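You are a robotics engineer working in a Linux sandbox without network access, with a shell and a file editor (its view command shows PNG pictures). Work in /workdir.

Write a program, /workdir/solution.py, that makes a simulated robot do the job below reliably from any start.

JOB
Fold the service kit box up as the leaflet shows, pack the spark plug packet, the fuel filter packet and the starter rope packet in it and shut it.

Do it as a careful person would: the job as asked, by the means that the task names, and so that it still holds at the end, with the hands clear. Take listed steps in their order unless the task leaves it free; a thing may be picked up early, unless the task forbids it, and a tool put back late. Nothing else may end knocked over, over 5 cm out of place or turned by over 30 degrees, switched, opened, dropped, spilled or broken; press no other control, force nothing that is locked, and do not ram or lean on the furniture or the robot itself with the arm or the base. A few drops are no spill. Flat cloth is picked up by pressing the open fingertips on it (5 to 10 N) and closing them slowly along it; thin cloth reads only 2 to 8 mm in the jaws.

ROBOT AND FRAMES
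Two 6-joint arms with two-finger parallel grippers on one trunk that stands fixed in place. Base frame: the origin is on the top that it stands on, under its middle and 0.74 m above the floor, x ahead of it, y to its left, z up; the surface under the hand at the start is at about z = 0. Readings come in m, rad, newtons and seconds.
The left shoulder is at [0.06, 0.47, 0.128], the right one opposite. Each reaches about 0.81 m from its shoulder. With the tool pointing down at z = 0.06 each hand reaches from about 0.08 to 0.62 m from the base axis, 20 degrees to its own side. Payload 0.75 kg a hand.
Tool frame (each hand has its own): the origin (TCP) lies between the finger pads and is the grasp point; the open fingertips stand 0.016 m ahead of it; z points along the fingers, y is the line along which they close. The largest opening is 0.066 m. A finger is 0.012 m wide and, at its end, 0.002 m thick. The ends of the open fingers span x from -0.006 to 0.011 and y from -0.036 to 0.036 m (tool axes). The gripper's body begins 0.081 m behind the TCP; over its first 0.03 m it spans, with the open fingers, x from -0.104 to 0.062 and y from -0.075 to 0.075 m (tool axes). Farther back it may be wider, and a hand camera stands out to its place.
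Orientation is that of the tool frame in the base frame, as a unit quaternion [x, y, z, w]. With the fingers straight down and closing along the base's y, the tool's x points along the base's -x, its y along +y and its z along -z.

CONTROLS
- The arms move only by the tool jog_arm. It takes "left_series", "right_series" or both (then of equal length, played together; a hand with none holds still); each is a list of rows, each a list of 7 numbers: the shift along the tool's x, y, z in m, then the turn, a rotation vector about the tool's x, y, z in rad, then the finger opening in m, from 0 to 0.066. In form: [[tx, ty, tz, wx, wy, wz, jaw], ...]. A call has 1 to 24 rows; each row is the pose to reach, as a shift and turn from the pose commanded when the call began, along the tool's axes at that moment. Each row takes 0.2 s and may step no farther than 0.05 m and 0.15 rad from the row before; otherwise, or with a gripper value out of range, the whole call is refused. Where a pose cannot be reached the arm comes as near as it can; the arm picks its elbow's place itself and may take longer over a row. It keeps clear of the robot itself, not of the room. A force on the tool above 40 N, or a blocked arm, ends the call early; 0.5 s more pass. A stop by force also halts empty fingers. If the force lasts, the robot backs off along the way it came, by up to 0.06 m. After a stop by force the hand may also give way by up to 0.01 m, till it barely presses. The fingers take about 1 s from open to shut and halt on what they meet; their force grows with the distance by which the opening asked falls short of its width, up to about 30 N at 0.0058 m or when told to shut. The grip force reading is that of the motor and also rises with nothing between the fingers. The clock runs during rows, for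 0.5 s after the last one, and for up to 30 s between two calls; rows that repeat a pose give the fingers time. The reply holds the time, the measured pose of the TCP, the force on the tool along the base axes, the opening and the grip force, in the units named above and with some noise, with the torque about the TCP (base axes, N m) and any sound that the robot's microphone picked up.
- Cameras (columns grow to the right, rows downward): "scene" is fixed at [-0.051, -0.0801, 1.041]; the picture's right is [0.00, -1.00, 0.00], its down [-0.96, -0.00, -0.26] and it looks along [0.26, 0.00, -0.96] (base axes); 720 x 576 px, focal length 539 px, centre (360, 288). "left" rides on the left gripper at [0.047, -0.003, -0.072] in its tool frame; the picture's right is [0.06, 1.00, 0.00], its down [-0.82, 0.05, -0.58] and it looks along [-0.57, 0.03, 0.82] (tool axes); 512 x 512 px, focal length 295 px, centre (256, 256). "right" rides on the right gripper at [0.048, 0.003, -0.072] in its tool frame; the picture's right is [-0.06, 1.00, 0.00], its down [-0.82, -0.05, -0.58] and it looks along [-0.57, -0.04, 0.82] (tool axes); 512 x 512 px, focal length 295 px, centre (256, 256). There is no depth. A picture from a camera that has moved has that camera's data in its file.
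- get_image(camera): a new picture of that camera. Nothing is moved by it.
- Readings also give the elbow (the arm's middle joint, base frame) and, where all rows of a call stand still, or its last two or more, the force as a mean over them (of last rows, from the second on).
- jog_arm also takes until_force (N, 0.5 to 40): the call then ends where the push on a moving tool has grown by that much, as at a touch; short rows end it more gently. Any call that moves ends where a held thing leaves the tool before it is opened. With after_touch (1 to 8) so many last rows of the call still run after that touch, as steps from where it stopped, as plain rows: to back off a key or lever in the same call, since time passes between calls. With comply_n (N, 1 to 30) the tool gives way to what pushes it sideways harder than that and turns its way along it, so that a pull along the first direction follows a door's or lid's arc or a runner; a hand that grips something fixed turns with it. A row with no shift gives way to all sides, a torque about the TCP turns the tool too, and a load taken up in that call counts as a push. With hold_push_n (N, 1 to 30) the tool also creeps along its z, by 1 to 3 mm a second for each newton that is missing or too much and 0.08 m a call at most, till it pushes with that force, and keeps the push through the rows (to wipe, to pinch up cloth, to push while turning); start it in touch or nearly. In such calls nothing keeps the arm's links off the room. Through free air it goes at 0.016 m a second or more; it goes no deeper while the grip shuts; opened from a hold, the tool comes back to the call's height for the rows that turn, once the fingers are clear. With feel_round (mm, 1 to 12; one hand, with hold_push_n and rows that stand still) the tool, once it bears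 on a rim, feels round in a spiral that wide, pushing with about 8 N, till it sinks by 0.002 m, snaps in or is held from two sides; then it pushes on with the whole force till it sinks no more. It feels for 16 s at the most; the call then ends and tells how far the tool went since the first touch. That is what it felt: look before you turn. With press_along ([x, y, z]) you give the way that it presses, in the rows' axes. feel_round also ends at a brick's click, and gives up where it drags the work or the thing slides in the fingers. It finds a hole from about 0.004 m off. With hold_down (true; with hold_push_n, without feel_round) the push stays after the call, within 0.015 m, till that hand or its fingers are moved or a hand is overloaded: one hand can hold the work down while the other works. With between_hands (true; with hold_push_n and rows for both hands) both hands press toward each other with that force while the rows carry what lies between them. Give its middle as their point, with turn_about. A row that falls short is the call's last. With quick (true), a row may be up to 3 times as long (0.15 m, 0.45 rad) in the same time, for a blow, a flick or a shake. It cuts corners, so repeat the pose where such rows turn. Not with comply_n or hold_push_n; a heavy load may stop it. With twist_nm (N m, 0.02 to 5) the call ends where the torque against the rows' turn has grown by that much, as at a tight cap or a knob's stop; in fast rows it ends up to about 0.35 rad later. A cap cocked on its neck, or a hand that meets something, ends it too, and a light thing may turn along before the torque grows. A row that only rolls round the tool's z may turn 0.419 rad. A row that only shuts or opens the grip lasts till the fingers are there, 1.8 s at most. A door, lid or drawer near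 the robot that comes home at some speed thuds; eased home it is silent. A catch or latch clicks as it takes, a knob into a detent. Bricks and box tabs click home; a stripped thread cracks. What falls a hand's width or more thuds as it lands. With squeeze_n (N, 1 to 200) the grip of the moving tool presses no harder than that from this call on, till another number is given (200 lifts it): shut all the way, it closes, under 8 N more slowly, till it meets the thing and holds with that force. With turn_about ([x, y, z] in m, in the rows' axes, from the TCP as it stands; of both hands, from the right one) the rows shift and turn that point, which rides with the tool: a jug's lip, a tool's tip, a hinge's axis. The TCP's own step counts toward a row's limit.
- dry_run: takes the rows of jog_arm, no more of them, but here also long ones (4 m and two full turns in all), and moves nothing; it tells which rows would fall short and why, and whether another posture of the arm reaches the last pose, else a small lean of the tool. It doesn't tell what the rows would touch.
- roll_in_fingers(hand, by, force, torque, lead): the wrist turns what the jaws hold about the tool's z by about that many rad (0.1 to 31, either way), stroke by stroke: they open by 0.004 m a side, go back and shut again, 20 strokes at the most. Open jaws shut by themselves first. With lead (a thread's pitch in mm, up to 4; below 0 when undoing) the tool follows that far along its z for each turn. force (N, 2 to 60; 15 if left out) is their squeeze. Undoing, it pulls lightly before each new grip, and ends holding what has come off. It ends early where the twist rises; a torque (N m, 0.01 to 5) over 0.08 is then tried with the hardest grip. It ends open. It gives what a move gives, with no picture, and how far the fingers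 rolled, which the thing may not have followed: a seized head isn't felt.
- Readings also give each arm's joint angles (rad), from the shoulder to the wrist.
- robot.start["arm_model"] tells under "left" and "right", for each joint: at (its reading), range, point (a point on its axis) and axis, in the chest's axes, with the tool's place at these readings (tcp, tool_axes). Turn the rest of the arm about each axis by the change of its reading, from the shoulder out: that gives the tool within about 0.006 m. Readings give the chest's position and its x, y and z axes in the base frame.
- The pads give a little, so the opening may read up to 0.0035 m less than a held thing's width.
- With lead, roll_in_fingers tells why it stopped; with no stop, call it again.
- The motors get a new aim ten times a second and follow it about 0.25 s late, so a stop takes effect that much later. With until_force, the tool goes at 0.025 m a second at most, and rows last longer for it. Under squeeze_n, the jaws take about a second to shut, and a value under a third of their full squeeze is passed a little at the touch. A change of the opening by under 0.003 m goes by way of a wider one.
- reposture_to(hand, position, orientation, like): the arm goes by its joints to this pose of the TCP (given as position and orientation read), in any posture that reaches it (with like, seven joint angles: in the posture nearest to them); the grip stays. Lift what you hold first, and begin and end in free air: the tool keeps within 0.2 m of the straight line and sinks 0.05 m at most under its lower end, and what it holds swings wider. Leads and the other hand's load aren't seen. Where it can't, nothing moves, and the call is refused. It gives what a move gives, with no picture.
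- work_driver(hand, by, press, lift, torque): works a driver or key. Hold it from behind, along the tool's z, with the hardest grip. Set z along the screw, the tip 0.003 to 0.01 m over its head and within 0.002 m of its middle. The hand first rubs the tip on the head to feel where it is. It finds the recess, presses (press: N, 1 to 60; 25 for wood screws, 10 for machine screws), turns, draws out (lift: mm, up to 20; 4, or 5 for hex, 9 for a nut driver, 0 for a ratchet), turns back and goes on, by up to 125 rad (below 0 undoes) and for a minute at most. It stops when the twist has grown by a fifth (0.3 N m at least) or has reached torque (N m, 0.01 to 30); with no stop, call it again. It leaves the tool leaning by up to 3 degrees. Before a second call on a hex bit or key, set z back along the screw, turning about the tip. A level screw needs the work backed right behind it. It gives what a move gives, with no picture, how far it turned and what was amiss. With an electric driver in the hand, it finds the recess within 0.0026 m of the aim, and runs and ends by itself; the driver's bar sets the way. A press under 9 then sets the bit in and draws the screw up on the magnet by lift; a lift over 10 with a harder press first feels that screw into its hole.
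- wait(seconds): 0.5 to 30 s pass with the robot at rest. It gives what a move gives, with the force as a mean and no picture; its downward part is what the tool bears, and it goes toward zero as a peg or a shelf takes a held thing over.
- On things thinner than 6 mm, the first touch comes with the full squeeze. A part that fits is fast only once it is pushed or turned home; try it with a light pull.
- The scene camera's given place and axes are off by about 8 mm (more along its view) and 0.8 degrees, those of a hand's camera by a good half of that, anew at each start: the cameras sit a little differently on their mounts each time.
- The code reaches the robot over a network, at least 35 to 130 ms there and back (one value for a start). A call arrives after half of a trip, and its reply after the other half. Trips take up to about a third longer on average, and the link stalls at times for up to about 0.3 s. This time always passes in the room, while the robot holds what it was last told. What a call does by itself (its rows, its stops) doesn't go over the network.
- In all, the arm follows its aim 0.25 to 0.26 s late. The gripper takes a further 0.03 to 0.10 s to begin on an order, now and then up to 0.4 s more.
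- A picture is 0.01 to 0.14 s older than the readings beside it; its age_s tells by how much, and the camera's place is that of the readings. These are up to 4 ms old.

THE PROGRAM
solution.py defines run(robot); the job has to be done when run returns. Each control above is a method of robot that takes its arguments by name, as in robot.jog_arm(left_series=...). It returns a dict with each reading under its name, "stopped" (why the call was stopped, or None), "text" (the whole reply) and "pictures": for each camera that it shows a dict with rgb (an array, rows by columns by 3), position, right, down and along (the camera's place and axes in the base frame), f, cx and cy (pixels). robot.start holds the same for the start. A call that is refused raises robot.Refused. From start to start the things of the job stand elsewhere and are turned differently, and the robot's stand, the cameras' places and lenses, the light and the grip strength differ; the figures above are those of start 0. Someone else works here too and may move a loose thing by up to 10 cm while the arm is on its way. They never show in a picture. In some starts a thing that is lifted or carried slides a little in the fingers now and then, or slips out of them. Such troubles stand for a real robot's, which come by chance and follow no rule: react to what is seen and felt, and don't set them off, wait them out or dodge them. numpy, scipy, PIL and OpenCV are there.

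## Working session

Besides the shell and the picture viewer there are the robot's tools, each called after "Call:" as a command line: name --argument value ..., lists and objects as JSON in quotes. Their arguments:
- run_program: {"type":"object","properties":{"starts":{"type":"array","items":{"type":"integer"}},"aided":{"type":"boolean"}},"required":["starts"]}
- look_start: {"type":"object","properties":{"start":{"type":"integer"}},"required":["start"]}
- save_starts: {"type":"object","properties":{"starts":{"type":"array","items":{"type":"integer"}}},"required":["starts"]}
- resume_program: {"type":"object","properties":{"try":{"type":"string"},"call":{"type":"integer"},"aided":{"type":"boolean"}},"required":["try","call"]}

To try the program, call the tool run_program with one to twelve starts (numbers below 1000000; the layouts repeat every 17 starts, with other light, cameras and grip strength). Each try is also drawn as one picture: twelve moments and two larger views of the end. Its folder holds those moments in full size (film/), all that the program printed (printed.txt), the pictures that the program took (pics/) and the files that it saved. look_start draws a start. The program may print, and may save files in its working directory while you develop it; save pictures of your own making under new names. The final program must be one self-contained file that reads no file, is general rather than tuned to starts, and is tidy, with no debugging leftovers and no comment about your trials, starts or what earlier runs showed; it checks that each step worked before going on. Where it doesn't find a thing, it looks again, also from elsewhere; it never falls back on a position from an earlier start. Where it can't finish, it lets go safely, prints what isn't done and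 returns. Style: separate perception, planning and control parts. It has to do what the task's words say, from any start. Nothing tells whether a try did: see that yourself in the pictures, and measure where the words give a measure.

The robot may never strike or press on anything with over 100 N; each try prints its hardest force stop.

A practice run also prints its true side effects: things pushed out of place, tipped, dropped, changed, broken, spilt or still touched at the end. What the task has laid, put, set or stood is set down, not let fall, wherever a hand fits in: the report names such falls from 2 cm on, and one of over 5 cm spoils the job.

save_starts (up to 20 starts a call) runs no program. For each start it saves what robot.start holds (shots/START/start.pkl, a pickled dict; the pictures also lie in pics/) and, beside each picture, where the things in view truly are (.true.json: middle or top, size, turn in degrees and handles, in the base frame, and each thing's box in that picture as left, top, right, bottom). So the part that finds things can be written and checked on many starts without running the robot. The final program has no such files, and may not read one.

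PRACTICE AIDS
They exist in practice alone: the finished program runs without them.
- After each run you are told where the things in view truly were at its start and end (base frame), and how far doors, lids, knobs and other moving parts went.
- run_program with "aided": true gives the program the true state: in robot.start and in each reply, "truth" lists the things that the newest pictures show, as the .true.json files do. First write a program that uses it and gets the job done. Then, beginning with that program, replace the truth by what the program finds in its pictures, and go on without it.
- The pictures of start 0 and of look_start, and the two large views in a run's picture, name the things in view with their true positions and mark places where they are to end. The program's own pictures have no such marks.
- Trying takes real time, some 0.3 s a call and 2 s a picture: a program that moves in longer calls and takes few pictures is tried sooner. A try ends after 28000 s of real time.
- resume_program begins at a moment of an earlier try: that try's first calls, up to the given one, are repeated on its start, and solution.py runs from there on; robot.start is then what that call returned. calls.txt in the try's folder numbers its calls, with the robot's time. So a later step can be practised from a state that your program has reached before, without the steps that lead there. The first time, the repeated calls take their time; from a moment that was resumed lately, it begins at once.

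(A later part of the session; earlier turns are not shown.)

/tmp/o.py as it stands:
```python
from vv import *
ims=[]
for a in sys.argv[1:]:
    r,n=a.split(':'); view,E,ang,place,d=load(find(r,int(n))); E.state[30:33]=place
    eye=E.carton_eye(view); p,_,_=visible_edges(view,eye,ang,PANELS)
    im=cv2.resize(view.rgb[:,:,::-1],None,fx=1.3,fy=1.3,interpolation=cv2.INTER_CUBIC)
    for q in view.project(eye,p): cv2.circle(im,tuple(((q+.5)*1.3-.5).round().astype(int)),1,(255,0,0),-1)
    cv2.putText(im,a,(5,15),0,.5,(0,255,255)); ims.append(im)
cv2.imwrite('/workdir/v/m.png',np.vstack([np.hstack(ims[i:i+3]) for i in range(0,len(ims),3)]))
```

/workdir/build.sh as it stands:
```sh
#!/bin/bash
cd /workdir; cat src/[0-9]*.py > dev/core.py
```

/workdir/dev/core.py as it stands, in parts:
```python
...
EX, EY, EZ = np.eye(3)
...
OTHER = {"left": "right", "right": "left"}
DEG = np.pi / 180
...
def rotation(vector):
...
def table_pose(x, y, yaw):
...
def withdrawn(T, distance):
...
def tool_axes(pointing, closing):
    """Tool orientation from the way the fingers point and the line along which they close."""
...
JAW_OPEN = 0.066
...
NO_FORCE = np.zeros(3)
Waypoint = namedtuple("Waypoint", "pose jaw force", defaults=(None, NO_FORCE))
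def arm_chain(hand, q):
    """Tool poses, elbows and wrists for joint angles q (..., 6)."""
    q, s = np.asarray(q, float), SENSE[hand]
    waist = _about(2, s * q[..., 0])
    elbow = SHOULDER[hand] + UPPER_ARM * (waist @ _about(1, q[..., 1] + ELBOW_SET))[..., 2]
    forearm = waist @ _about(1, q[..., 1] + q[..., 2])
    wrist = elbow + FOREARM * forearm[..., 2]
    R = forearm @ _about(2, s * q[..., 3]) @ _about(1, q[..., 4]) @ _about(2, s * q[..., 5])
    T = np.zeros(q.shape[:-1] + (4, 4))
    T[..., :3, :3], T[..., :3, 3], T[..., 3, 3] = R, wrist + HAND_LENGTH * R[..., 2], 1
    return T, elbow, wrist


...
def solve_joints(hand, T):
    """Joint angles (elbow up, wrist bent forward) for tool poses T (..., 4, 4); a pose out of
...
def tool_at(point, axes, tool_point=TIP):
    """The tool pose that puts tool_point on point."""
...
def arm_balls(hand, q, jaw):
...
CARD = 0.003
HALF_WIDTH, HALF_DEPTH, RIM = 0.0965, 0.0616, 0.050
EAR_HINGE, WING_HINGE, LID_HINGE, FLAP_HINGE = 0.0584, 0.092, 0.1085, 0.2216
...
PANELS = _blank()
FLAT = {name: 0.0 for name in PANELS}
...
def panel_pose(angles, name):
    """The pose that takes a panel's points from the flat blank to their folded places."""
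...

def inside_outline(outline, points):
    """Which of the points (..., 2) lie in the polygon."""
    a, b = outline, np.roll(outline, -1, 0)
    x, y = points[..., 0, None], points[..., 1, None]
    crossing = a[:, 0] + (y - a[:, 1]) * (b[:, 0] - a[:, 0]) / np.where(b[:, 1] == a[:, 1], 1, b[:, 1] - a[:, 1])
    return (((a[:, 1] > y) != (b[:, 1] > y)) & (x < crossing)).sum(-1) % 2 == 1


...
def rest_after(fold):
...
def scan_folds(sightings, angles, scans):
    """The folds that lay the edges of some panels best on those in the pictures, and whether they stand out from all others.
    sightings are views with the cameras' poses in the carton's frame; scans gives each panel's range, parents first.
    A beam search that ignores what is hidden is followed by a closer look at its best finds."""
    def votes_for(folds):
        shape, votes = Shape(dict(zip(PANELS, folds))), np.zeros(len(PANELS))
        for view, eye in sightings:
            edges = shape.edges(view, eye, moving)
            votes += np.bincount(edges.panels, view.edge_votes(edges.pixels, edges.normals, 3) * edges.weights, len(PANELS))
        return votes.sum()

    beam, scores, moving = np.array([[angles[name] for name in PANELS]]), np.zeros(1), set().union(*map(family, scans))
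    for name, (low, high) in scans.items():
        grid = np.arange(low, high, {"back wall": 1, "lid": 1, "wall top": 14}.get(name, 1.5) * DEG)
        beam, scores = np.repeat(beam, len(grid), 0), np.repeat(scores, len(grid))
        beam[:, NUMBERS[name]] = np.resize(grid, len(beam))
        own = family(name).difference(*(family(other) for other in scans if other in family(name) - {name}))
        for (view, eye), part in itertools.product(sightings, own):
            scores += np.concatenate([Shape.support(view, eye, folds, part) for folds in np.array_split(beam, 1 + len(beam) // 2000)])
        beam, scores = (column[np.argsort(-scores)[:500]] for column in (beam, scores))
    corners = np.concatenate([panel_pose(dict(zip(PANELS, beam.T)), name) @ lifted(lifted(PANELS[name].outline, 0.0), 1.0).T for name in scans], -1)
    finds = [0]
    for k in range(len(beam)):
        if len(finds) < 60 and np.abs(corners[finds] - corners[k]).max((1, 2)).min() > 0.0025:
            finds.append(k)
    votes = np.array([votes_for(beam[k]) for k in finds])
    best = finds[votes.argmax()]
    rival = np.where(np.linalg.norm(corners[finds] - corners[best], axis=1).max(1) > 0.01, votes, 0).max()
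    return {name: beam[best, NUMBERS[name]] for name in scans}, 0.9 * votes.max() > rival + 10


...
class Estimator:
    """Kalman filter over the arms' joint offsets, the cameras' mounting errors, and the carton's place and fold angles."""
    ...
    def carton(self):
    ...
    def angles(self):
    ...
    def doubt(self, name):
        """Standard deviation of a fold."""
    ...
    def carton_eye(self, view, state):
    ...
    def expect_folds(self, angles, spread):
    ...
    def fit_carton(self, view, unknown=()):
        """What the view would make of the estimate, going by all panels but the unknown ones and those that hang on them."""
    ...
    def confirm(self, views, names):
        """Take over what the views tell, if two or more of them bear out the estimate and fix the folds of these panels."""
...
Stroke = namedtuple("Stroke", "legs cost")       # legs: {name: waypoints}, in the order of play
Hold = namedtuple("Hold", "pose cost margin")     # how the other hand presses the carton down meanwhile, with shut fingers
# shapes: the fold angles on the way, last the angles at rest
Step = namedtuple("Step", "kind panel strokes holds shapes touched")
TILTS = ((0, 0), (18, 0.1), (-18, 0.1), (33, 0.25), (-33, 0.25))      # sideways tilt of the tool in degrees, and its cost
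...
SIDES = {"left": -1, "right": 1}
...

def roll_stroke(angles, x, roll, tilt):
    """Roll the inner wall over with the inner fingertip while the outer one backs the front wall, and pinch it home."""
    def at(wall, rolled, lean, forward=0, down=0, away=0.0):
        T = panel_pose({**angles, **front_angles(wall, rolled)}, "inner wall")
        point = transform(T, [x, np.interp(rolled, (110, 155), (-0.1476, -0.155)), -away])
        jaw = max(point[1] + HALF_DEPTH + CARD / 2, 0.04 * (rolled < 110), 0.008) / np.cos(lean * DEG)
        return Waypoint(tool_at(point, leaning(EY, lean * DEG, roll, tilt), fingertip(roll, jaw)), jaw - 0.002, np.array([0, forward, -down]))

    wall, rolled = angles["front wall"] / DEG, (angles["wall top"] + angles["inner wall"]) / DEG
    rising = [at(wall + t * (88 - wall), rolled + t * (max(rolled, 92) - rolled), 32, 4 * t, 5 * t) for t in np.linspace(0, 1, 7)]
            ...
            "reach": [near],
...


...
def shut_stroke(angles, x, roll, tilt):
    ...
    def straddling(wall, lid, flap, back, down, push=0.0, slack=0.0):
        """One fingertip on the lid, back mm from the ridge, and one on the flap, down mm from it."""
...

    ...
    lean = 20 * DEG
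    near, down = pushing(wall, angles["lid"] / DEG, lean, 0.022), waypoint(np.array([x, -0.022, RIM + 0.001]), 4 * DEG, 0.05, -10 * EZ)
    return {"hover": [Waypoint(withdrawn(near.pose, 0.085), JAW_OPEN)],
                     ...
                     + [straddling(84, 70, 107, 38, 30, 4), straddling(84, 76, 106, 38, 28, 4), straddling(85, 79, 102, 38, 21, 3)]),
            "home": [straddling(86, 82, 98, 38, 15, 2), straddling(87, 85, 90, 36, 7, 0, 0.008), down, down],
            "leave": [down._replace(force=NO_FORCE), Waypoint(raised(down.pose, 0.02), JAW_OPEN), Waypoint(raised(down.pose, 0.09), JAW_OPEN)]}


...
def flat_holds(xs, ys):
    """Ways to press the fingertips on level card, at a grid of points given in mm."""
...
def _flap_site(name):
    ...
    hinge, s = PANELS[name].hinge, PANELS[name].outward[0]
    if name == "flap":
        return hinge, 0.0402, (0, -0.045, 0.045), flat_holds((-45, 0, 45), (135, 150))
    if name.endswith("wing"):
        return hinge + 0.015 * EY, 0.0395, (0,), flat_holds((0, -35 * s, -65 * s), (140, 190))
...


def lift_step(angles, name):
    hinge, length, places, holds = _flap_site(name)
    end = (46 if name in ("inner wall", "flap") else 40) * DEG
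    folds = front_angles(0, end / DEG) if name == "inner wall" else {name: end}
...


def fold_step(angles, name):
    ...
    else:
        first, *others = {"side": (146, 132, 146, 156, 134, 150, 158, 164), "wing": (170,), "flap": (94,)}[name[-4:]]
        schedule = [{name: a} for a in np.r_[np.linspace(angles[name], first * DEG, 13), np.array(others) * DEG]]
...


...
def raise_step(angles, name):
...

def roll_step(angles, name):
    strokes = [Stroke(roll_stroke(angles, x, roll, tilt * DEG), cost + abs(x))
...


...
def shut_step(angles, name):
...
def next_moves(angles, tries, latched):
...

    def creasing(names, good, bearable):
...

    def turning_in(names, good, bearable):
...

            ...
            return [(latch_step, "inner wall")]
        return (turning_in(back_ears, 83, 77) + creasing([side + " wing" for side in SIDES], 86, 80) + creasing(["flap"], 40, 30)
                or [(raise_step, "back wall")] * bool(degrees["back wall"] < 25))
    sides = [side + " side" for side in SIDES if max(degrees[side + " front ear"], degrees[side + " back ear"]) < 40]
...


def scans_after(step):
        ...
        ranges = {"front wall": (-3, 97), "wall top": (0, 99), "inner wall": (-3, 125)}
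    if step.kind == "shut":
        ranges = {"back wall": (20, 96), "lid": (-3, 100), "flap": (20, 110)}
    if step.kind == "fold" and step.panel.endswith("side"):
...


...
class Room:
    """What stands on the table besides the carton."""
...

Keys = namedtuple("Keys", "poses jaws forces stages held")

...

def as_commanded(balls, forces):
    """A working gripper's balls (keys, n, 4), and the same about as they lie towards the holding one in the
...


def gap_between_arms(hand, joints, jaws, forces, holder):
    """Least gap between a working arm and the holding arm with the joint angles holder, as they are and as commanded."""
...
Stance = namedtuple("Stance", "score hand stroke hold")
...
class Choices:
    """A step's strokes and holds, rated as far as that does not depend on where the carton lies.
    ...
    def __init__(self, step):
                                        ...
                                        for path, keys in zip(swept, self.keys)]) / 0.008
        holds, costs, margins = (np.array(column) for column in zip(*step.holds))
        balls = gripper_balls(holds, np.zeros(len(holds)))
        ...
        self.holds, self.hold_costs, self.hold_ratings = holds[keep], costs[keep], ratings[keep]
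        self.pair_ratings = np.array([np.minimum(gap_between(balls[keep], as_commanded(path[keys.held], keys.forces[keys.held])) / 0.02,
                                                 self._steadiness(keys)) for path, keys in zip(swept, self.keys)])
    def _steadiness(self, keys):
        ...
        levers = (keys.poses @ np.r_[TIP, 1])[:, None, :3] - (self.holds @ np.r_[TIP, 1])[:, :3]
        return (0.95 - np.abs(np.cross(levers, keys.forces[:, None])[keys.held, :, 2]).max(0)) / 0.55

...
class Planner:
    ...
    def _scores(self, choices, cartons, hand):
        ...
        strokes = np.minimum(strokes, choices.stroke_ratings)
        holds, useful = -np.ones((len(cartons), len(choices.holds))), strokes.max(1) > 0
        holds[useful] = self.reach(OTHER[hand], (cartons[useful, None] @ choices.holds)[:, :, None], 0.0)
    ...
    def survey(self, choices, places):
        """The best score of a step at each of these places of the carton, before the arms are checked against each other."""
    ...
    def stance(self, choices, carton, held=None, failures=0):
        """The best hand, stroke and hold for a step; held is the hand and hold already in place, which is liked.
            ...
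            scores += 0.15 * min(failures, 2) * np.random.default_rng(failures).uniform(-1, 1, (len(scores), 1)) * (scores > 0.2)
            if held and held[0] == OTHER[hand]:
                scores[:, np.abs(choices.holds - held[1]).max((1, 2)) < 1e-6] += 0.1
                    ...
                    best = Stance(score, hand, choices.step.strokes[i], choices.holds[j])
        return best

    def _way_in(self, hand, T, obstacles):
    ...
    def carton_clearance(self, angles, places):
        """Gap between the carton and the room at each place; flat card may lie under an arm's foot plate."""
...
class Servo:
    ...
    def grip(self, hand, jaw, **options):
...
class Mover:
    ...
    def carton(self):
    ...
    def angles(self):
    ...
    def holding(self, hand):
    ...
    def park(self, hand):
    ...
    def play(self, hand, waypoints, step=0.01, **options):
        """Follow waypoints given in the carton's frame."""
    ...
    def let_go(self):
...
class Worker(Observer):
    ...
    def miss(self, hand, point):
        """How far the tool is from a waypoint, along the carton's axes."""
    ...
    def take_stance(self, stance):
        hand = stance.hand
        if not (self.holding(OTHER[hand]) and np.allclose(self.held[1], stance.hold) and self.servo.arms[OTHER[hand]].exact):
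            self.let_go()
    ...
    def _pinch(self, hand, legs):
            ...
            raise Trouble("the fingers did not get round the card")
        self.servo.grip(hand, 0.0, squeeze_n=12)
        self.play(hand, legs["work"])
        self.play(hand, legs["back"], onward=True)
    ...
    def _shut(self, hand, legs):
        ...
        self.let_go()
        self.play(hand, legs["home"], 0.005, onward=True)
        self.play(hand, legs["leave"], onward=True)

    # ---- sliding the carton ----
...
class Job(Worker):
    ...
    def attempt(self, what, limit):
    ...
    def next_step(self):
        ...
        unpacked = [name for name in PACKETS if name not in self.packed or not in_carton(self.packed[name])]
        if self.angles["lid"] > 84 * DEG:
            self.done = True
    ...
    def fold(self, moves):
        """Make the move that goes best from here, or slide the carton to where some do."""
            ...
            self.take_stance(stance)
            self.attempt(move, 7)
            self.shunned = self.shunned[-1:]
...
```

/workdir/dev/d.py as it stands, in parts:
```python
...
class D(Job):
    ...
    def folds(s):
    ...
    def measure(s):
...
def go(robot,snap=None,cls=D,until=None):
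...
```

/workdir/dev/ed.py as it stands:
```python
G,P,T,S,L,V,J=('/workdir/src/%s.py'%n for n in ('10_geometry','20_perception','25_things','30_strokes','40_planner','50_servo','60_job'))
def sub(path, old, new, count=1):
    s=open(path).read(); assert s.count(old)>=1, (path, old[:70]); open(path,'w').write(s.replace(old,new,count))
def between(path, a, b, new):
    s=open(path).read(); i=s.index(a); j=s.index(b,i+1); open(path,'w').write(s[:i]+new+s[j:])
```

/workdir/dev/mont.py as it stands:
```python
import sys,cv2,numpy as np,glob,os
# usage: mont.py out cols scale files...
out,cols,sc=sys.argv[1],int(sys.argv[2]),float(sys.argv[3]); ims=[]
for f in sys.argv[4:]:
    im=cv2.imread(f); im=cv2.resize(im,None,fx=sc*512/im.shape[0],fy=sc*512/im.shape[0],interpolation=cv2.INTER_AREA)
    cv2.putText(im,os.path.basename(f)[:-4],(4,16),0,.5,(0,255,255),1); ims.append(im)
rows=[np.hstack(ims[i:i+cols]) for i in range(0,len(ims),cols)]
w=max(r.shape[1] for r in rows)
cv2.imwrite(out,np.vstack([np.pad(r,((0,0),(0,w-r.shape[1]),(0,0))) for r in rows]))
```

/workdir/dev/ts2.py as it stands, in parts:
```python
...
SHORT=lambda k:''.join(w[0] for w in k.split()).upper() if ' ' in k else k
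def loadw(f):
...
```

```bash
cd /workdir; cat > /tmp/e.py <<'EOF'
import sys; sys.path.insert(0,'dev')
from ed import *
sub(S,'def roll_stroke(', '''def flap_stroke(angles, x, lead, roll, tilt):
    """Pinch the raised lid's flap from its free edge and turn it just past square; only a light crease keeps the lid shut.
    The tool comes in turned by lead, and its closing does that much of the fold."""
    def at(fold, jaw, back=0.0):
        axes = tool_axes(rotation(EZ * tilt) @ -EY, roll * EZ)
        return Waypoint(panel_pose({**angles, "flap": fold}, "flap") @ withdrawn(tool_at([x, FLAP_HINGE + 0.011, CARD / 2], axes), back), jaw)

    start, end = angles["flap"] + lead, 102 * DEG
    freed = rest_after(end) + 15 * DEG
    return {"hover": [at(start, JAW_OPEN, 0.06)],
            "reach": [at(start, JAW_OPEN, 0.03), at(start, JAW_OPEN)],
            "work": [at(fold, 0.0) for fold in np.linspace(start, end, 10)],
            "back": [at(fold, 0.0) for fold in np.linspace(end, freed, 5)[1:]],
            "leave": [at(freed, 0.05), at(freed, 0.05, 0.06)]}


def roll_stroke(''')
sub(S,'''    if name == "flap":
        return hinge, 0.0402, (0, -0.045, 0.045), flat_holds((-45, 0, 45), (135, 150))
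''','')
sub(S,'(46 if name in ("inner wall", "flap") else 40)','(46 if name == "inner wall" else 40)')
sub(S,'''{"side": (146, 132, 146, 156, 134, 150, 158, 164), "wing": (170,), "flap": (94,)}[name[-4:]]''','''(146, 132, 146, 156, 134, 150, 158, 164) if name.endswith("side") else (170,)''')
sub(S,'def roll_step(','''def flap_step(angles, name):
    strokes = [Stroke(flap_stroke(angles, x, lead * DEG, roll, tilt * DEG), cost + abs(x) + lead / 200)
               for x in (0, -0.025, 0.025) for lead in (0, 15, 28) for roll in (1, -1) for tilt, cost in TILTS]
    shapes = [{**angles, name: a} for a in np.r_[np.linspace(angles[name], 102 * DEG, 6), rest_after(102 * DEG)]]
    return Step("pinch", name, strokes, [], shapes, {name})


def roll_step(''')
sub(S,'''        return (turning_in(back_ears, 83, 77) + creasing([side + " wing" for side in SIDES], 86, 80) + creasing(["flap"], 40, 30)
                or [(raise_step, "back wall")] * bool(degrees["back wall"] < 25))''','''        if degrees["back wall"] < 25:
            return turning_in(back_ears, 83, 77) + creasing([side + " wing" for side in SIDES], 86, 80) or [(raise_step, "back wall")]
        return [(flap_step, "flap")] * bool(degrees["flap"] < (40 if tries[flap_step, "flap"] < 3 else 30))''')
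sub(S,'''    if step.kind == "shut":
''','''    if step.panel == "flap":
        ranges = {"back wall": (15, 55), "lid": (-12, 25), "flap": (-3, 90)}
    if step.kind == "shut":
''')
sub(S,'''# shapes: the fold angles on the way, last the angles at rest''','''# holds: none if the carton need not be held; shapes: the fold angles on the way, last the angles at rest''')
between(L,'Keys = namedtuple','def as_commanded','''Keys = namedtuple("Keys", "poses jaws forces stages")


def key_poses(legs, last):
    """A few waypoints that stand for a whole stroke, each with the number of the carton's shape at that moment."""
    keys = []
    for name, leg in legs.items():
        if name == "back":      # retraces the work
            continue
        stages = np.linspace(*{"work": (0, last - 1), "hover": (0, 0), "reach": (0, 0)}.get(name, (last, last)), len(leg))
        for point, stage in zip(leg, stages):
            move = point.pose - keys[-1][0] if keys else np.ones((4, 4))
            if (point is leg[-1] or np.linalg.norm(move[:3, 3]) > 0.028 or np.abs(move[:3, :3]).max() > 0.45
                    or np.linalg.norm(point.force - keys[-1][2]) > 7):
                keys.append((*point, round(stage)))
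    return Keys(*(np.array(column) for column in zip(*keys)))


''')
sub(L,'''        holds, costs, margins = (np''','''        if not step.holds:
            return
        holds, costs, margins = (np''')
sub(L,'as_commanded(path[keys.held], keys.forces[keys.held])','as_commanded(path, keys.forces)')
sub(L,'[keys.held, :, 2]','[..., 2]')
sub(L,'''        holds, useful =''','''        if not choices.step.holds:
            return (strokes - choices.stroke_costs)[..., None]
        holds, useful =''')
between(L,'            if held and held[0] == OTHER[hand]:','        return best\n','''            if choices.step.holds and held and held[0] == OTHER[hand]:
                scores[:, np.abs(choices.holds - held[1]).max((1, 2)) < 1e-6] += 0.1
            for index in np.argsort(-scores, axis=None)[:200]:
                i, j = np.unravel_index(index, scores.shape)
                if scores[i, j] <= max(best.score, 0):
                    break
                (poses, jaws, forces, _), hold = choices.keys[i], choices.holds[j] if choices.step.holds else None
                holder = solve_joints(OTHER[hand], self.PARKED[OTHER[hand]] if hold is None else carton @ hold)
                gap = gap_between_arms(hand, solve_joints(hand, carton @ poses), jaws, forces @ carton[:3, :3].T, holder)
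                score = min(scores[i, j], gap / 0.02)
                if score > max(best.score, 0) and self._way_in(hand, carton @ poses[0], np.vstack([arm_balls(OTHER[hand], holder, 0.0), card])):
                    best = Stance(score, hand, choices.step.strokes[i], hold)
''')
sub(J,'''        if not (self.holding(OTHER[hand]) and np''','''        if stance.hold is None:
            self.let_go()
            self.park(OTHER[hand])
        elif not (self.holding(OTHER[hand]) and np''')
sub(J,'self.servo.grip(hand, 0.0, squeeze_n=12)\n        self.play(hand, legs["work"])','self.servo.grip(hand, 0.0, squeeze_n=12 if self.held else 200)\n        self.play(hand, legs["work"])')
EOF
python3 /tmp/e.py; ./build.sh
cat > dev/tl.py <<'EOF'
from d import *
import time
np.set_printoptions(precision=2)
def load(run,n):
    st=pickle.load(open('/workdir/runs/%s/snap%d.pkl'%(run,n),'rb'))
    E=Estimator(); E.__dict__.update(st['E']); R=Room(); R.__dict__.update(st['room']); return E,R,Planner(R,E)
def share(Pn,step,label=''):
    t=time.time(); ch=Choices(step); gaps=Pn.carton_clearance(step.shapes[0],Pn.places); pl=Pn.places[gaps>.008]; pl=pl[np.random.default_rng(0).permutation(len(pl))[:500]]
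    sc=Pn.survey(ch,pl); best=np.argsort(-sc)[:6]
    print(label,step.kind,step.panel,'share %.2f %.2f'%((sc>.4).mean(),(sc>.7).mean()),[round(float(Pn.stance(ch,table_pose(*pl[k])).score),2) for k in best],'%.0fs'%(time.time()-t),flush=True)
    return ch,pl,sc
if __name__=='__main__':
    E,R,Pn=load('065_start6',415); A=E.angles
    for name,ang in (('left wing',{**A,'left wing':0}),('left side',FLAT),('inner wall',{**A,'front wall':0,'wall top':0,'inner wall':0,'left wing':0,'right wing':0})):
        share(Pn,lift_step(ang,name))
    share(Pn,raise_step(A,'back wall'))
    B={**A,'back wall':36*DEG}; st=flap_step(B,'flap'); ch=share(Pn,st)[0]; print(ch.stroke_ratings[:30])
    for k in range(3): share(Pn,st._replace(strokes=st.strokes[10*k:10*k+10]),'lead%d'%k)
    share(Pn,shut_step({**B,'flap':50*DEG},'lid'))
EOF
cd dev; python3 tl.py
```

```text
 lift left wing share 0.43 0.30 [0.88, 0.94, 0.94, 0.94, 0.94, 0.94] 2s
 lift left side share 0.53 0.39 [0.94, 0.94, 0.94, 0.94, 0.94, 0.94] 3s
 lift inner wall share 0.46 0.34 [0.94, 0.94, 0.94, 0.94, 0.94, 0.94] 2s
 pinch back wall share 0.16 0.05 [0.94, 0.94, 0.94, 0.94, 0.94, 0.94] 2s
 pinch flap share 0.72 0.55 [1.0, 1.0, 1.0, 1.0, 1.0, 1.0] 4s
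[ 3.91  3.7   2.16  2.75 -0.18  3.91  2.16  3.7  -0.18  2.83  3.91  3.7   2.16  2.75 -0.18  3.91  2.16  3.7  -0.18  2.83  3.91  3.7   2.16  2.75 -0.18  3.91  2.16  3.7  -0.18  2.83]
lead0 pinch flap share 0.49 0.37 [1.0, 1.0, 1.0, 1.0, 1.0, 1.0] 1s
lead1 pinch flap share 0.55 0.40 [0.93, 0.93, 0.93, 0.93, 0.93, 0.93] 1s
lead2 pinch flap share 0.65 0.49 [0.86, 0.86, 0.86, 0.86, 0.86, 0.86] 1s
 shut lid share 0.36 0.00 [0.65, 0.65, 0.65, 0.65, 0.65, 0.65] 3s
```

```bash
cd /workdir
cat > solution.py <<'EOF'
import sys; sys.path.insert(0,'/workdir/dev')
from d import *
def run(robot): go(robot,[('065_start6',415)])
EOF
```

```text
(no output)
```

Call:
resume_program --try "065_start6" --call 415 --aided true

```text
start 6: the program ran to its end; ended at 1236 s after 119 calls; force stops 0; side effects: none; picture: runs/075_start6/film.png
truly, at the start (base frame, m): service kit box middle [0.194, -0.173, 0.002], turned 145.0 degrees; spark plug packet middle [0.295, 0.129, 0.01], turned -70.0 degrees; service kit box inside top [0.193, -0.174, 0.003], turned 145.0 degrees; fuel filter packet middle [0.094, 0.074, 0.01], turned -139.0 degrees; starter rope packet middle [0.344, 0.038, 0.009], turned -102.0 degrees; service kit box left front ear middle [0.343, -0.171, 0.002], turned to -0.0 degrees (shut 90.0, open 0.0); service kit box left side middle [0.292, -0.242, 0.002], turned to 0.0 degrees (shut 90.0, open 0.0); service kit box front wall middle [0.243, -0.103, 0.002], turned to -0.0 degrees (shut 90.0, open 0.0); service kit box wall top middle [0.259, -0.081, 0.002], turned to -0.0 degrees (shut 90.0, open 0.0); service kit box inner wall middle [0.274, -0.06, 0.002], turned to -0.0 degrees (shut 90.0, open 0.0); service kit box left back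 ear middle [0.243, -0.311, 0.002], turned to 0.0 degrees (shut 90.0, open 0.0); service kit box back wall middle [0.145, -0.242, 0.002], turned to -0.0 degrees (shut 90.0, open 0.0); box leaflet middle [0.571, -0.111, 0.133], turned -82.0 degrees; service kit box right front ear middle [0.146, -0.032, 0.002], turned to -0.0 degrees (shut 90.0, open 0.0); service kit box right side middle [0.096, -0.103, 0.002], turned to 0.0 degrees (shut 90.0, open 0.0); service kit box left lid wing middle [0.186, -0.373, 0.002], turned to 0.0 degrees (shut 90.0, open 0.0)
truly, at the end (base frame, m): service kit box middle [0.176, -0.114, 0.002], turned -130.0 degrees; service kit box inside top [0.177, -0.115, 0.003], turned -130.0 degrees; yellow spray tip middle [0.22, 0.43, 0.008], turned -95.0 degrees; red spray tip middle [0.18, 0.35, 0.008], turned -83.0 degrees; service kit box right lid wing middle [0.12, -0.188, 0.028], turned to 88.7 degrees (shut 90.0, open 0.0); service kit box right side middle [0.114, -0.188, 0.025], turned to 89.8 degrees (shut 90.0, open 0.0); service kit box back wall middle [0.224, -0.154, 0.025], turned to 87.9 degrees (shut 90.0, open 0.0); service kit box lid middle [0.181, -0.118, 0.045], turned to 95.5 degrees (shut 90.0, open 0.0); service kit box left back ear middle [0.266, -0.098, 0.025], turned to 89.4 degrees (shut 90.0, open 0.0); service kit box wall top middle [0.131, -0.077, 0.049], turned to 89.8 degrees (shut 90.0, open 0.0); service kit box lid flap middle [0.137, -0.082, 0.023], turned to 84.2 degrees (shut 90.0, open 0.0); service kit box inner wall middle [0.134, -0.079, 0.025], turned to 89.3 degrees (shut 90.0, open 0.0)
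truly, parts that move: service kit box left front ear turns from 90 (shut) to 0 (open) degrees: -0 at the start, -0 to 90 on the way, 89.6 at the end; service kit box left side turns from 90 (shut) to 0 (open) degrees: 0 at the start, 0 to 89.8 on the way, 89.8 at the end; service kit box front wall turns from 90 (shut) to 0 (open) degrees: -0 at the start, -0 to 89.8 on the way, 89.4 at the end; service kit box wall top turns from 90 (shut) to 0 (open) degrees: -0 at the start, -0 to 89.8 on the way, 89.8 at the end; service kit box inner wall turns from 90 (shut) to 0 (open) degrees: -0 at the start, -0 to 92.1 on the way, 89.3 at the end; service kit box left back ear turns from 90 (shut) to 0 (open) degrees: 0 at the start, 0 to 90.1 on the way, 89.4 at the end; service kit box back wall turns from 90 (shut) to 0 (open) degrees: -0 at the start, -0.2 to 90.6 on the way, 87.9 at the end; service kit box right front ear turns from 90 (shut) to 0 (open) degrees: -0 at the start, -0 to 90 on the way, 89.6 at the end
416 t949 c4 SLIDE [ 232.   39. -172.] -> [ 180. -120. -130.]
423 t973 c5    drag r pinch [ 185. -101. -134.]
430 t984 c6    drag r pinch [ 179. -120. -130.]
451 t1033 c9 PINCH BW @440 r 0.94/0.00 (2) -> FW89 WT86 IW94 BW34 LS88 LFE81(~90) LBE85 LW90 RS89 RFE82(~90) RBE84 RW90 e[ 0. -1. -1.]
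465 t1069 c12 PINCH flap @456 r 1.00/0.00 (2) -> BW34 flap50 e[-0. -2. -0.]
479 t1103 c14 CARRY starter rope @470 l lean32 [326. 434.] -> in [-10.   6. -90.] [-1.  1.]
492 t1132 c16    sight fuel filter
496 t1142 c16 CARRY fuel filter @483 l lean46 [414. 450.] -> in [ 46.   3. -92.] [1. 2.]
500 t1151 c17    sight spark plug
512 t1172 c19 CARRY spark plug @504 l lean0 [325. 524.] -> in [-57.   4. -91.] [0. 1.]
533 t1229 c24 SHUT lid @521 r 0.55/0.03 (2) -> BW89 lid86(96) flap94(84) e[ 1. -2. -0.]
The box is folded, packed and shut.
```

View /workdir/runs/075_start6/film.png

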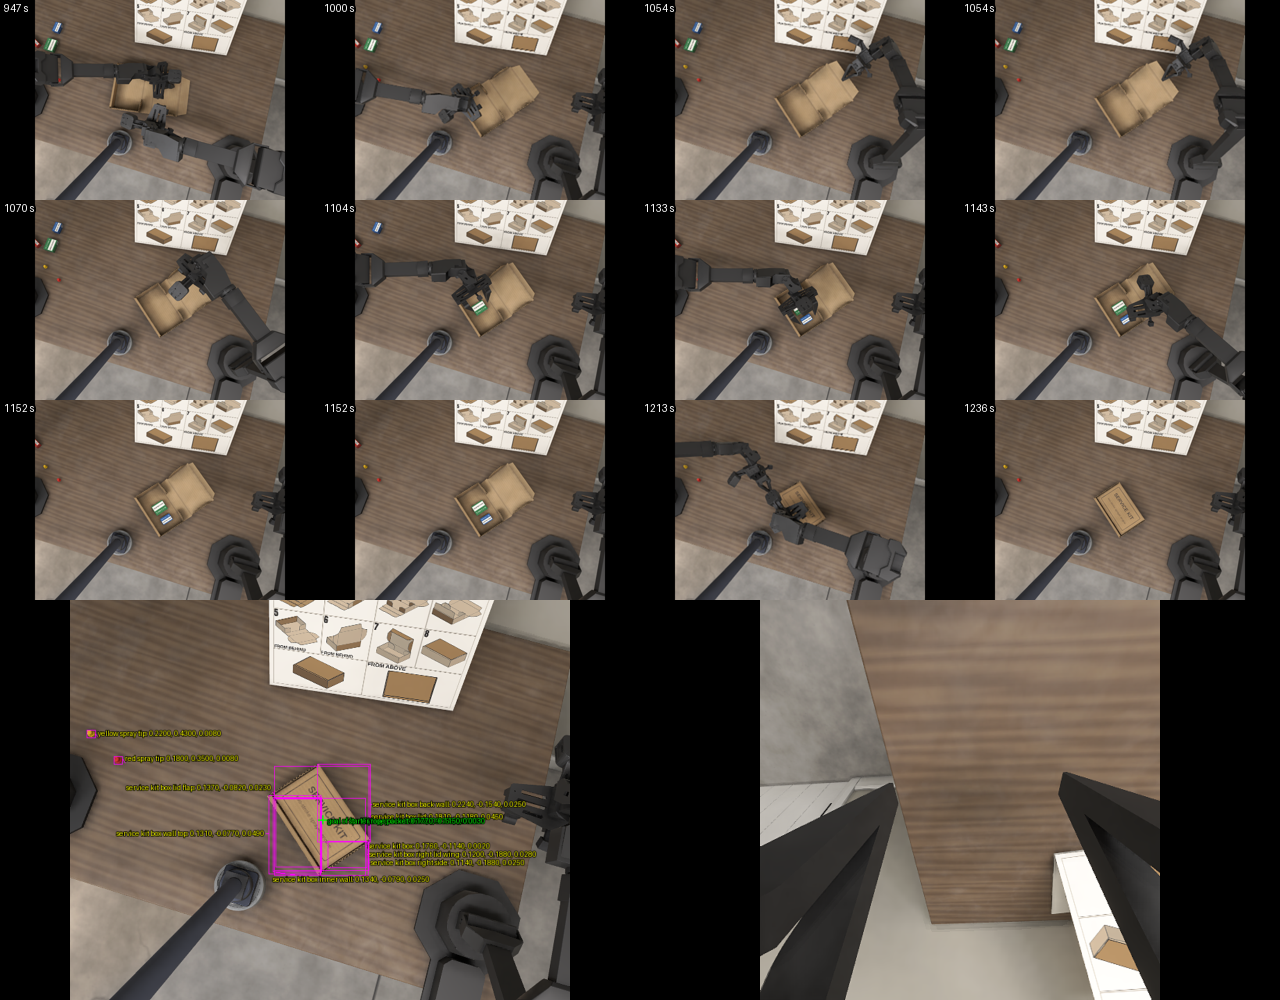

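```bash
cd /workdir/dev; python3 an.py 075_start6 456 465; python3 an.py 075_start6 513 535
```

```text
457 r6 [  1. 185. 125.][  1. 222.  70.] F[11. -9.  3.] box[-2. -1.  1.]    
458 r2 [  1. 203.  97.] F[ 11. -10.  -0.] box[-2. -1.  1.]    
459 r19 [  1. 186.  98.] F[ 2.  0. -5.] box[-2. -1. -0.]  flap100 lid3 BW32  
460 r8 [ -1. 193. 102.] F[2. 1. 6.] box[-3.  0.  1.]  flap66  
461 r11 [ -1. 157. 157.][ -1. 206. 166.] F[ 1. -1.  7.] box[-2. -2.  1.]  flap50 lid1  
462 r2 [  9. 114. 185.][ -3. 179. 185.] F[1. 0. 8.] box[-2. -2.  1.]    
464 r13 [ 31. 151. 188.][-33. 139. 188.] F[3. 0. 5.] box[-3. -3.  1.]    
513 l24 [-88. -39.  91.][-48. -46. 111.] F[ -8. -17.   0.] box[-1.  0.  1.]    
514 l24 [-76. -83. 128.][-75. -38. 123.] F[ -5. -17.  -0.] box[-1.  0.  1.]    
515 l20 [-69. -59. 108.][-99. -59.  74.] F[ 1. -2. -5.] box[-1.  0.  1.]    
517 l4 [-84. -57.  66.] F[-2. -3. -5.] box[-1.  0.  1.]    
518 l5 [-85. -57.  51.] F[ -2. -11. -12.] box[-1.  0.  1.]    
519 l3 [-85. -57.  51.] F[ -3. -11. -21.] box[-1.  0.  1.]    
520 r9 [ 23. 179. 166.][ 23. 241. 144.] F[-10.   4.   3.] box[-1.  0.  1.]    
522 r9 [ 25. 148.  85.][ 25. 210.  62.] F[ 1. -2. -6.] box[-1. -0.  1.]  WT89 IW90  
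523 l24 [-86. -58.  51.] F[ -1.   6. -21.] | r24 [ 24. -22. 156.][ 25.  40. 133.] F[-11.  -5.   2.] box[-1. -2. -0.]  lid13 LBE90 BW90  
524 l8 [-86. -58.  51.] F[ -1.   4. -21.] | r8 [ 25. -67. 127.][ 25.  -5. 105.] F[ 1. -2. -7.] box[ 1. -3. -1.]  lid49  
525 l16 [-84. -60.  51.] F[ -1.  -3. -22.] | r16 [ 25. -45.  56.][25. -4. 71.] F[11. 11.  0.] box[-2.  1.  2.]  flap100 lid78 LW89 RW89 BW86  
526 l6 [-114.  -61.   77.] F[ -5. -12.   5.] box[-2.  1.  2.]    
527 r7 [ 27. -67.  49.][ 27. -16.  46.] F[  5.   3. -20.] box[-0. -3.  1.]  flap88 lid93 BW91  
528 r12 [ 24. -77. 144.][ 24. -12. 140.] F[-0. -1.  7.] box[-1. -2.  1.]  lid96 flap84  
529 r10 [-32.  -5. 156.][ 32.   8. 156.] F[-11.  -4.   5.] box[-1. -2.  1.]  BW88 RBE89  
531 r18 [193. 265. 190.][242. 308. 190.] F[ 8. -7. -4.] box[-1. -2.  1.]    
532 l14 [-32. -65. 135.][-75. -15. 135.] F[1. 1. 6.] box[-1. -2.  1.]    
534 l21 [-516. -348.  190.][-466. -305.  190.] F[ 5. -8. -4.] box[-1. -2.  1.]    
```

```bash
cd /workdir/dev; cat dv.py; ls ../runs/075_start6 | tail -30; python3 dv.py 075:530 075:533
```

```text
# dv.py run:n ... : overlay with the TRUE folds (pose refined)
from ts2 import *
ims=[]
for a in sys.argv[1:]:
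    r,n=a.split(':'); view,E,d=loadw(glob.glob('/workdir/runs/%s*/w%03d.pkl'%(r,int(n)))[0])
    E.expect_folds({k:t['now']*DEG for k,t in d['truth'].items() if k in PANELS and 'now' in t},.002); f=E.fit_carton(view); E.accept(f)
    ims.append(draw(view,E.carton_eye(view,E.state),E.angles,a+' %.0f %.2f'%f[2:4],1.0))
sheet(ims)
snap533.pkl
solution.py
w419.pkl
w424.pkl
w426.pkl
w431.pkl
w435.pkl
w440.pkl
w448.pkl
w451.pkl
w456.pkl
w463.pkl
w465.pkl
w466.pkl
w470.pkl
w479.pkl
w480.pkl
w483.pkl
w492.pkl
w493.pkl
w496.pkl
w497.pkl
w500.pkl
w501.pkl
w503.pkl
w512.pkl
w516.pkl
w521.pkl
w530.pkl
w533.pkl
```

View /workdir/v/m.png

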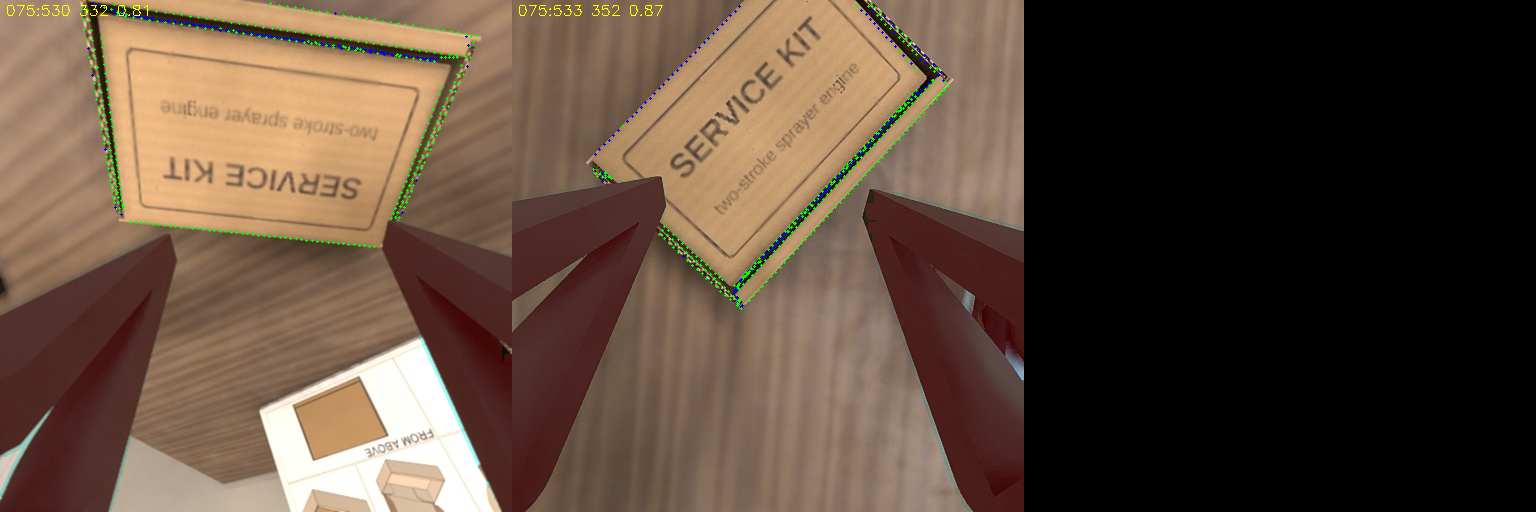

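```bash
cd /workdir/dev; cat ts2.py; python3 mont.py ../v/m2.png 2 1.0 ../runs/075_start6/c530*.jpg ../runs/075_start6/c533*.jpg
```

```text
# ts2.py runs... : redo the logged scans
from o import *
import glob,time
SHORT=lambda k:''.join(w[0] for w in k.split()).upper() if ' ' in k else k
def loadw(f):
    d=pickle.load(open(f,'rb')); E=Estimator(); E.__dict__.update(d['E']); p,j,t=d['p']
    p=dict(p,rgb=cv2.imread(f.replace('/w','/c',3).replace('/corkdir','/workdir')[:-4]+'_%s.jpg'%d['cam'])[:,:,::-1]); return View(d['cam'],p,j,t),E,d
FRONTS={"front wall": (-3, 97), "wall top": (0, 99), "inner wall": (-3, 125)}; LIDS={"back wall":(20,96),"lid":(-3,100),"flap":(20,110)}

if __name__=='__main__':
  only=sys.argv[1]
  for run in sys.argv[2:]:
    S=[]; last=-9
    for f in sorted(glob.glob('/workdir/runs/%s/w*.pkl'%run)):
        d=pickle.load(open(f,'rb')); sc=d.get('scans'); n=int(f[-7:-4])
        if not sc: continue
        if 'inner wall' in sc: sc={k:np.array(v)*DEG for k,v in FRONTS.items()}
        if 'lid' in sc: sc={k:np.array(v)*DEG for k,v in LIDS.items()}
        if only!='all' and only not in sc or only=='all' and 'inner wall' in sc: continue
        if n>last+3: S=[]
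        last=n
        view,E,d=loadw(f); t=time.time(); r=E.fit_carton(view,sc); S.append((view,E.carton_eye(view,r.state))); folds,(b,rv)=scan_folds(S,E.angles,sc)
        E.expect_folds(folds,.06); fit=E.fit_carton(view); t=time.time()-t; E.accept(fit)
        T=d['truth']; e={k:E.angles[k]/DEG-T[k]['now'] for k in sc}
        bad=[k for k in e if abs(e[k])>(30 if k in('wall top','inner wall') else 4)] or ('inner wall' in e and abs(sum(e.values()))>4)
        if bad or b-rv<10 or not fit.good or only!='all': print(run[-1],n,len(S),'%.2f'%r.share,'%.2f'%fit.share,'%.0f-%.0f'%(b,rv),*['%s%.0f(%.0f)'%(SHORT(k),E.angles[k]/DEG,T[k]['now']) for k in sc],'BAD'*bool(bad))
```

View /workdir/v/m2.png

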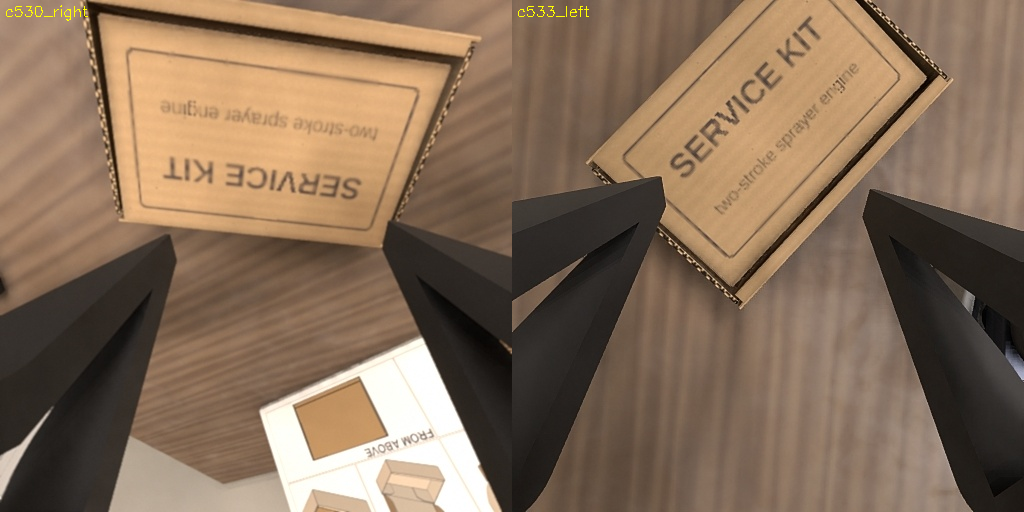

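```bash
cd /workdir; cat > /tmp/e.py <<'EOF'
import sys; sys.path.insert(0,'dev')
from ed import *
sub(G,'def inside_outline(','''def tucked(wall, slope):
    """The folds of a lid that slopes up by so much from level, with its flap's edge against the inner wall."""
    ridge = HALF_DEPTH + (LID_HINGE - HALF_DEPTH) * np.cos(wall) - (FLAP_HINGE - LID_HINGE) * np.cos(slope)
    return {"back wall": wall, "lid": np.pi - slope - wall, "flap": slope + np.arccos(np.clip((ridge + 0.0517) / 0.0402, -1, 1))}


def lid_slope(angles):
    return np.pi - angles["back wall"] - angles["lid"]


def inside_outline(''')
sub(P,'''    corners = np.concatenate([panel_pose(''','''    guesses = [tucked(wall * DEG, slope * DEG) for wall in (86, 88, 90) for slope in np.arange(-4, 21, 1.5)] * (scans.get("lid", [0, 0])[1] > 1)
    beam = np.vstack([[{**angles, **guess}[name] for name in PANELS] for guess in guesses] + [beam])
    corners = np.concatenate([panel_pose(''')
sub(P,'''    finds = [0]
    for k in range(len(beam)):
        if len(finds) < 60 and''','''    finds = list(range(len(guesses) + 1))
    for k in range(len(beam)):
        if len(finds) < 60 + len(guesses) and''')
sub(P,'''A beam search that ignores what is hidden is followed by a closer look at its best finds."""''','''A beam search that ignores what is hidden is followed by a closer look at its best finds, and at tucked-in lids, whose cut edges are all hidden."""''')
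sub(S,'''4 * DEG, 0.05, -10 * EZ)''','''4 * DEG, 0.05, NO_FORCE)''')
sub(S,'''straddling(87, 85, 90, 36, 7, 0, 0.008), down, down],
            "leave": [down._replace(force=NO_FORCE), ''','''straddling(87, 85, 90, 36, 7, 0, 0.008), down._replace(force=-4 * EZ)],
            "leave": [down, ''')
sub(J,'''        self.play(hand, legs["home"], 0.005, onward=True)
        self.play(hand, legs["leave"], onward=True)
''','''        self._press_home(hand, legs)

    def _press_home(self, hand, legs):
        """Press the lid harder and harder till it is level with the rim."""
        self.play(hand, legs["home"], 0.005, onward=True)
        for push in range(7, 20, 3):
            if self.miss(hand, legs["home"][-1])[2] < 0.001:
                break
            self.play(hand, [legs["home"][-1]._replace(force=-push * EZ)] * 2, onward=True)
        self.play(hand, legs["leave"], onward=True)
''')
sub(J,'self.attempt(move, 7)','self.attempt(move, 14 if move[0] is lift_step else 7)')
sub(J,'''if self.angles["lid"] > 84 * DEG:''','''if lid_slope(self.angles) < 4 * DEG:''')
EOF
python3 /tmp/e.py; ./build.sh
cat > dev/ts3.py <<'EOF'
# ts3.py run n n .. : redo one measure
from ts2 import *
run=glob.glob('/workdir/runs/%s*'%sys.argv[1])[0]; S=[]; E=None
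for n in map(int,sys.argv[2:]):
    view,E1,d=loadw(run+'/w%03d.pkl'%n); E=E or E1; sc=d['scans']; t=time.time()
    r=E.fit_carton(view,sc); S.append((view,E.carton_eye(view,r.state))); folds,clear=scan_folds(S,E.angles,sc); E.expect_folds(folds,.06)
    print(n,'%.2f'%r.share,clear,{k:round(v/DEG) for k,v in folds.items()},'%.1fs'%(time.time()-t))
print(E.confirm([v for v,_ in S],sc),*['%s%.0f(%.0f)+-%.1f'%(SHORT(k),E.angles[k]/DEG,d['truth'][k]['now'],E.doubt(k)/DEG) for k in sc])
EOF
cd dev; python3 ts3.py 075 530 533; python3 -c "
from core import *
for w,s in ((88,-3.4),(90,0),(86,16),(88,8)): print({k:round(v/DEG) for k,v in tucked(w*DEG,s*DEG).items()})"
```

```text
{'back wall': 88, 'lid': 95, 'flap': 84}
{'back wall': 90, 'lid': 90, 'flap': 90}
{'back wall': 86, 'lid': 78, 'flap': 95}
{'back wall': 88, 'lid': 84, 'flap': 94}Traceback (most recent call last):
  File "/workdir/dev/ts3.py", line 6, in <module>
    r=E.fit_carton(view,sc); S.append((view,E.carton_eye(view,r.state))); folds,clear=scan_folds(S,E.angles,sc); E.expect_folds(folds,.06)
                                                                                      ~~~~~~~~~~^^^^^^^^^^^^^^^
  File "/workdir/dev/core.py", line 657, in scan_folds
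    guesses = [tucked(wall * DEG, slope * DEG) for wall in (86, 88, 90) for slope in np.arange(-4, 21, 1.5)] * (scans.get("lid", [0, 0])[1] > 1)
              ~~~~~~~~~~~~~~~~~~~~~~~~~~~~~~~~~~~~~~~~~~~~~~~~~~~~~~~~~~~~~~~~~~~~~~~~~~~~~~~~~~~~~~~~~~~~~~~^~~~~~~~~~~~~~~~~~~~~~~~~~~~~~~~~~~
TypeError: can't multiply sequence by non-int of type 'numpy.bool'
```

```bash
cd /workdir; cat > /tmp/e.py <<'EOF'
import sys; sys.path.insert(0,'dev')
from ed import *
between(P,'    guesses = [tucked','    beam = np.vstack([[{**angles','''    guesses = [tucked(wall * DEG, slope * DEG) for wall in (86, 88, 90) for slope in np.arange(-4, 21, 1.5)]
    guesses = [guess for guess in guesses if all(name in scans and fold < scans[name][1] for name, fold in guess.items())]
''')
EOF
python3 /tmp/e.py; ./build.sh; cd dev;  python3 ts3.py 075 530 533; ls ../runs/065_start6/w*.pkl | tail -5; python3 ts2.py lid 065_start6 2>&1 | tail -3
```

```text
530 0.82 False {'back wall': 88, 'lid': 94, 'flap': 85} 0.5s
533 0.85 False {'back wall': 88, 'lid': 94, 'flap': 85} 1.1s
True BW89(88)+-0.3 lid94(96)+-0.4 flap86(84)+-0.4
../runs/065_start6/w549.pkl
../runs/065_start6/w557.pkl
../runs/065_start6/w559.pkl
../runs/065_start6/w564.pkl
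../runs/065_start6/w573.pkl
    view,E,d=loadw(f); t=time.time(); r=E.fit_carton(view,sc); S.append((view,E.carton_eye(view,r.state))); folds,(b,rv)=scan_folds(S,E.angles,sc)
                                                                                                                  ^^^^^^
TypeError: cannot unpack non-iterable numpy.bool object
```

```bash
cd /workdir
cat >> dev/d.py <<'EOF'
    import resource; print('rss',resource.getrusage(0).ru_maxrss//1024)
EOF
cat > solution.py <<'EOF'
import sys; sys.path.insert(0,'/workdir/dev')
from d import *
def run(robot): go(robot)
EOF
```

```text
(no output)
```

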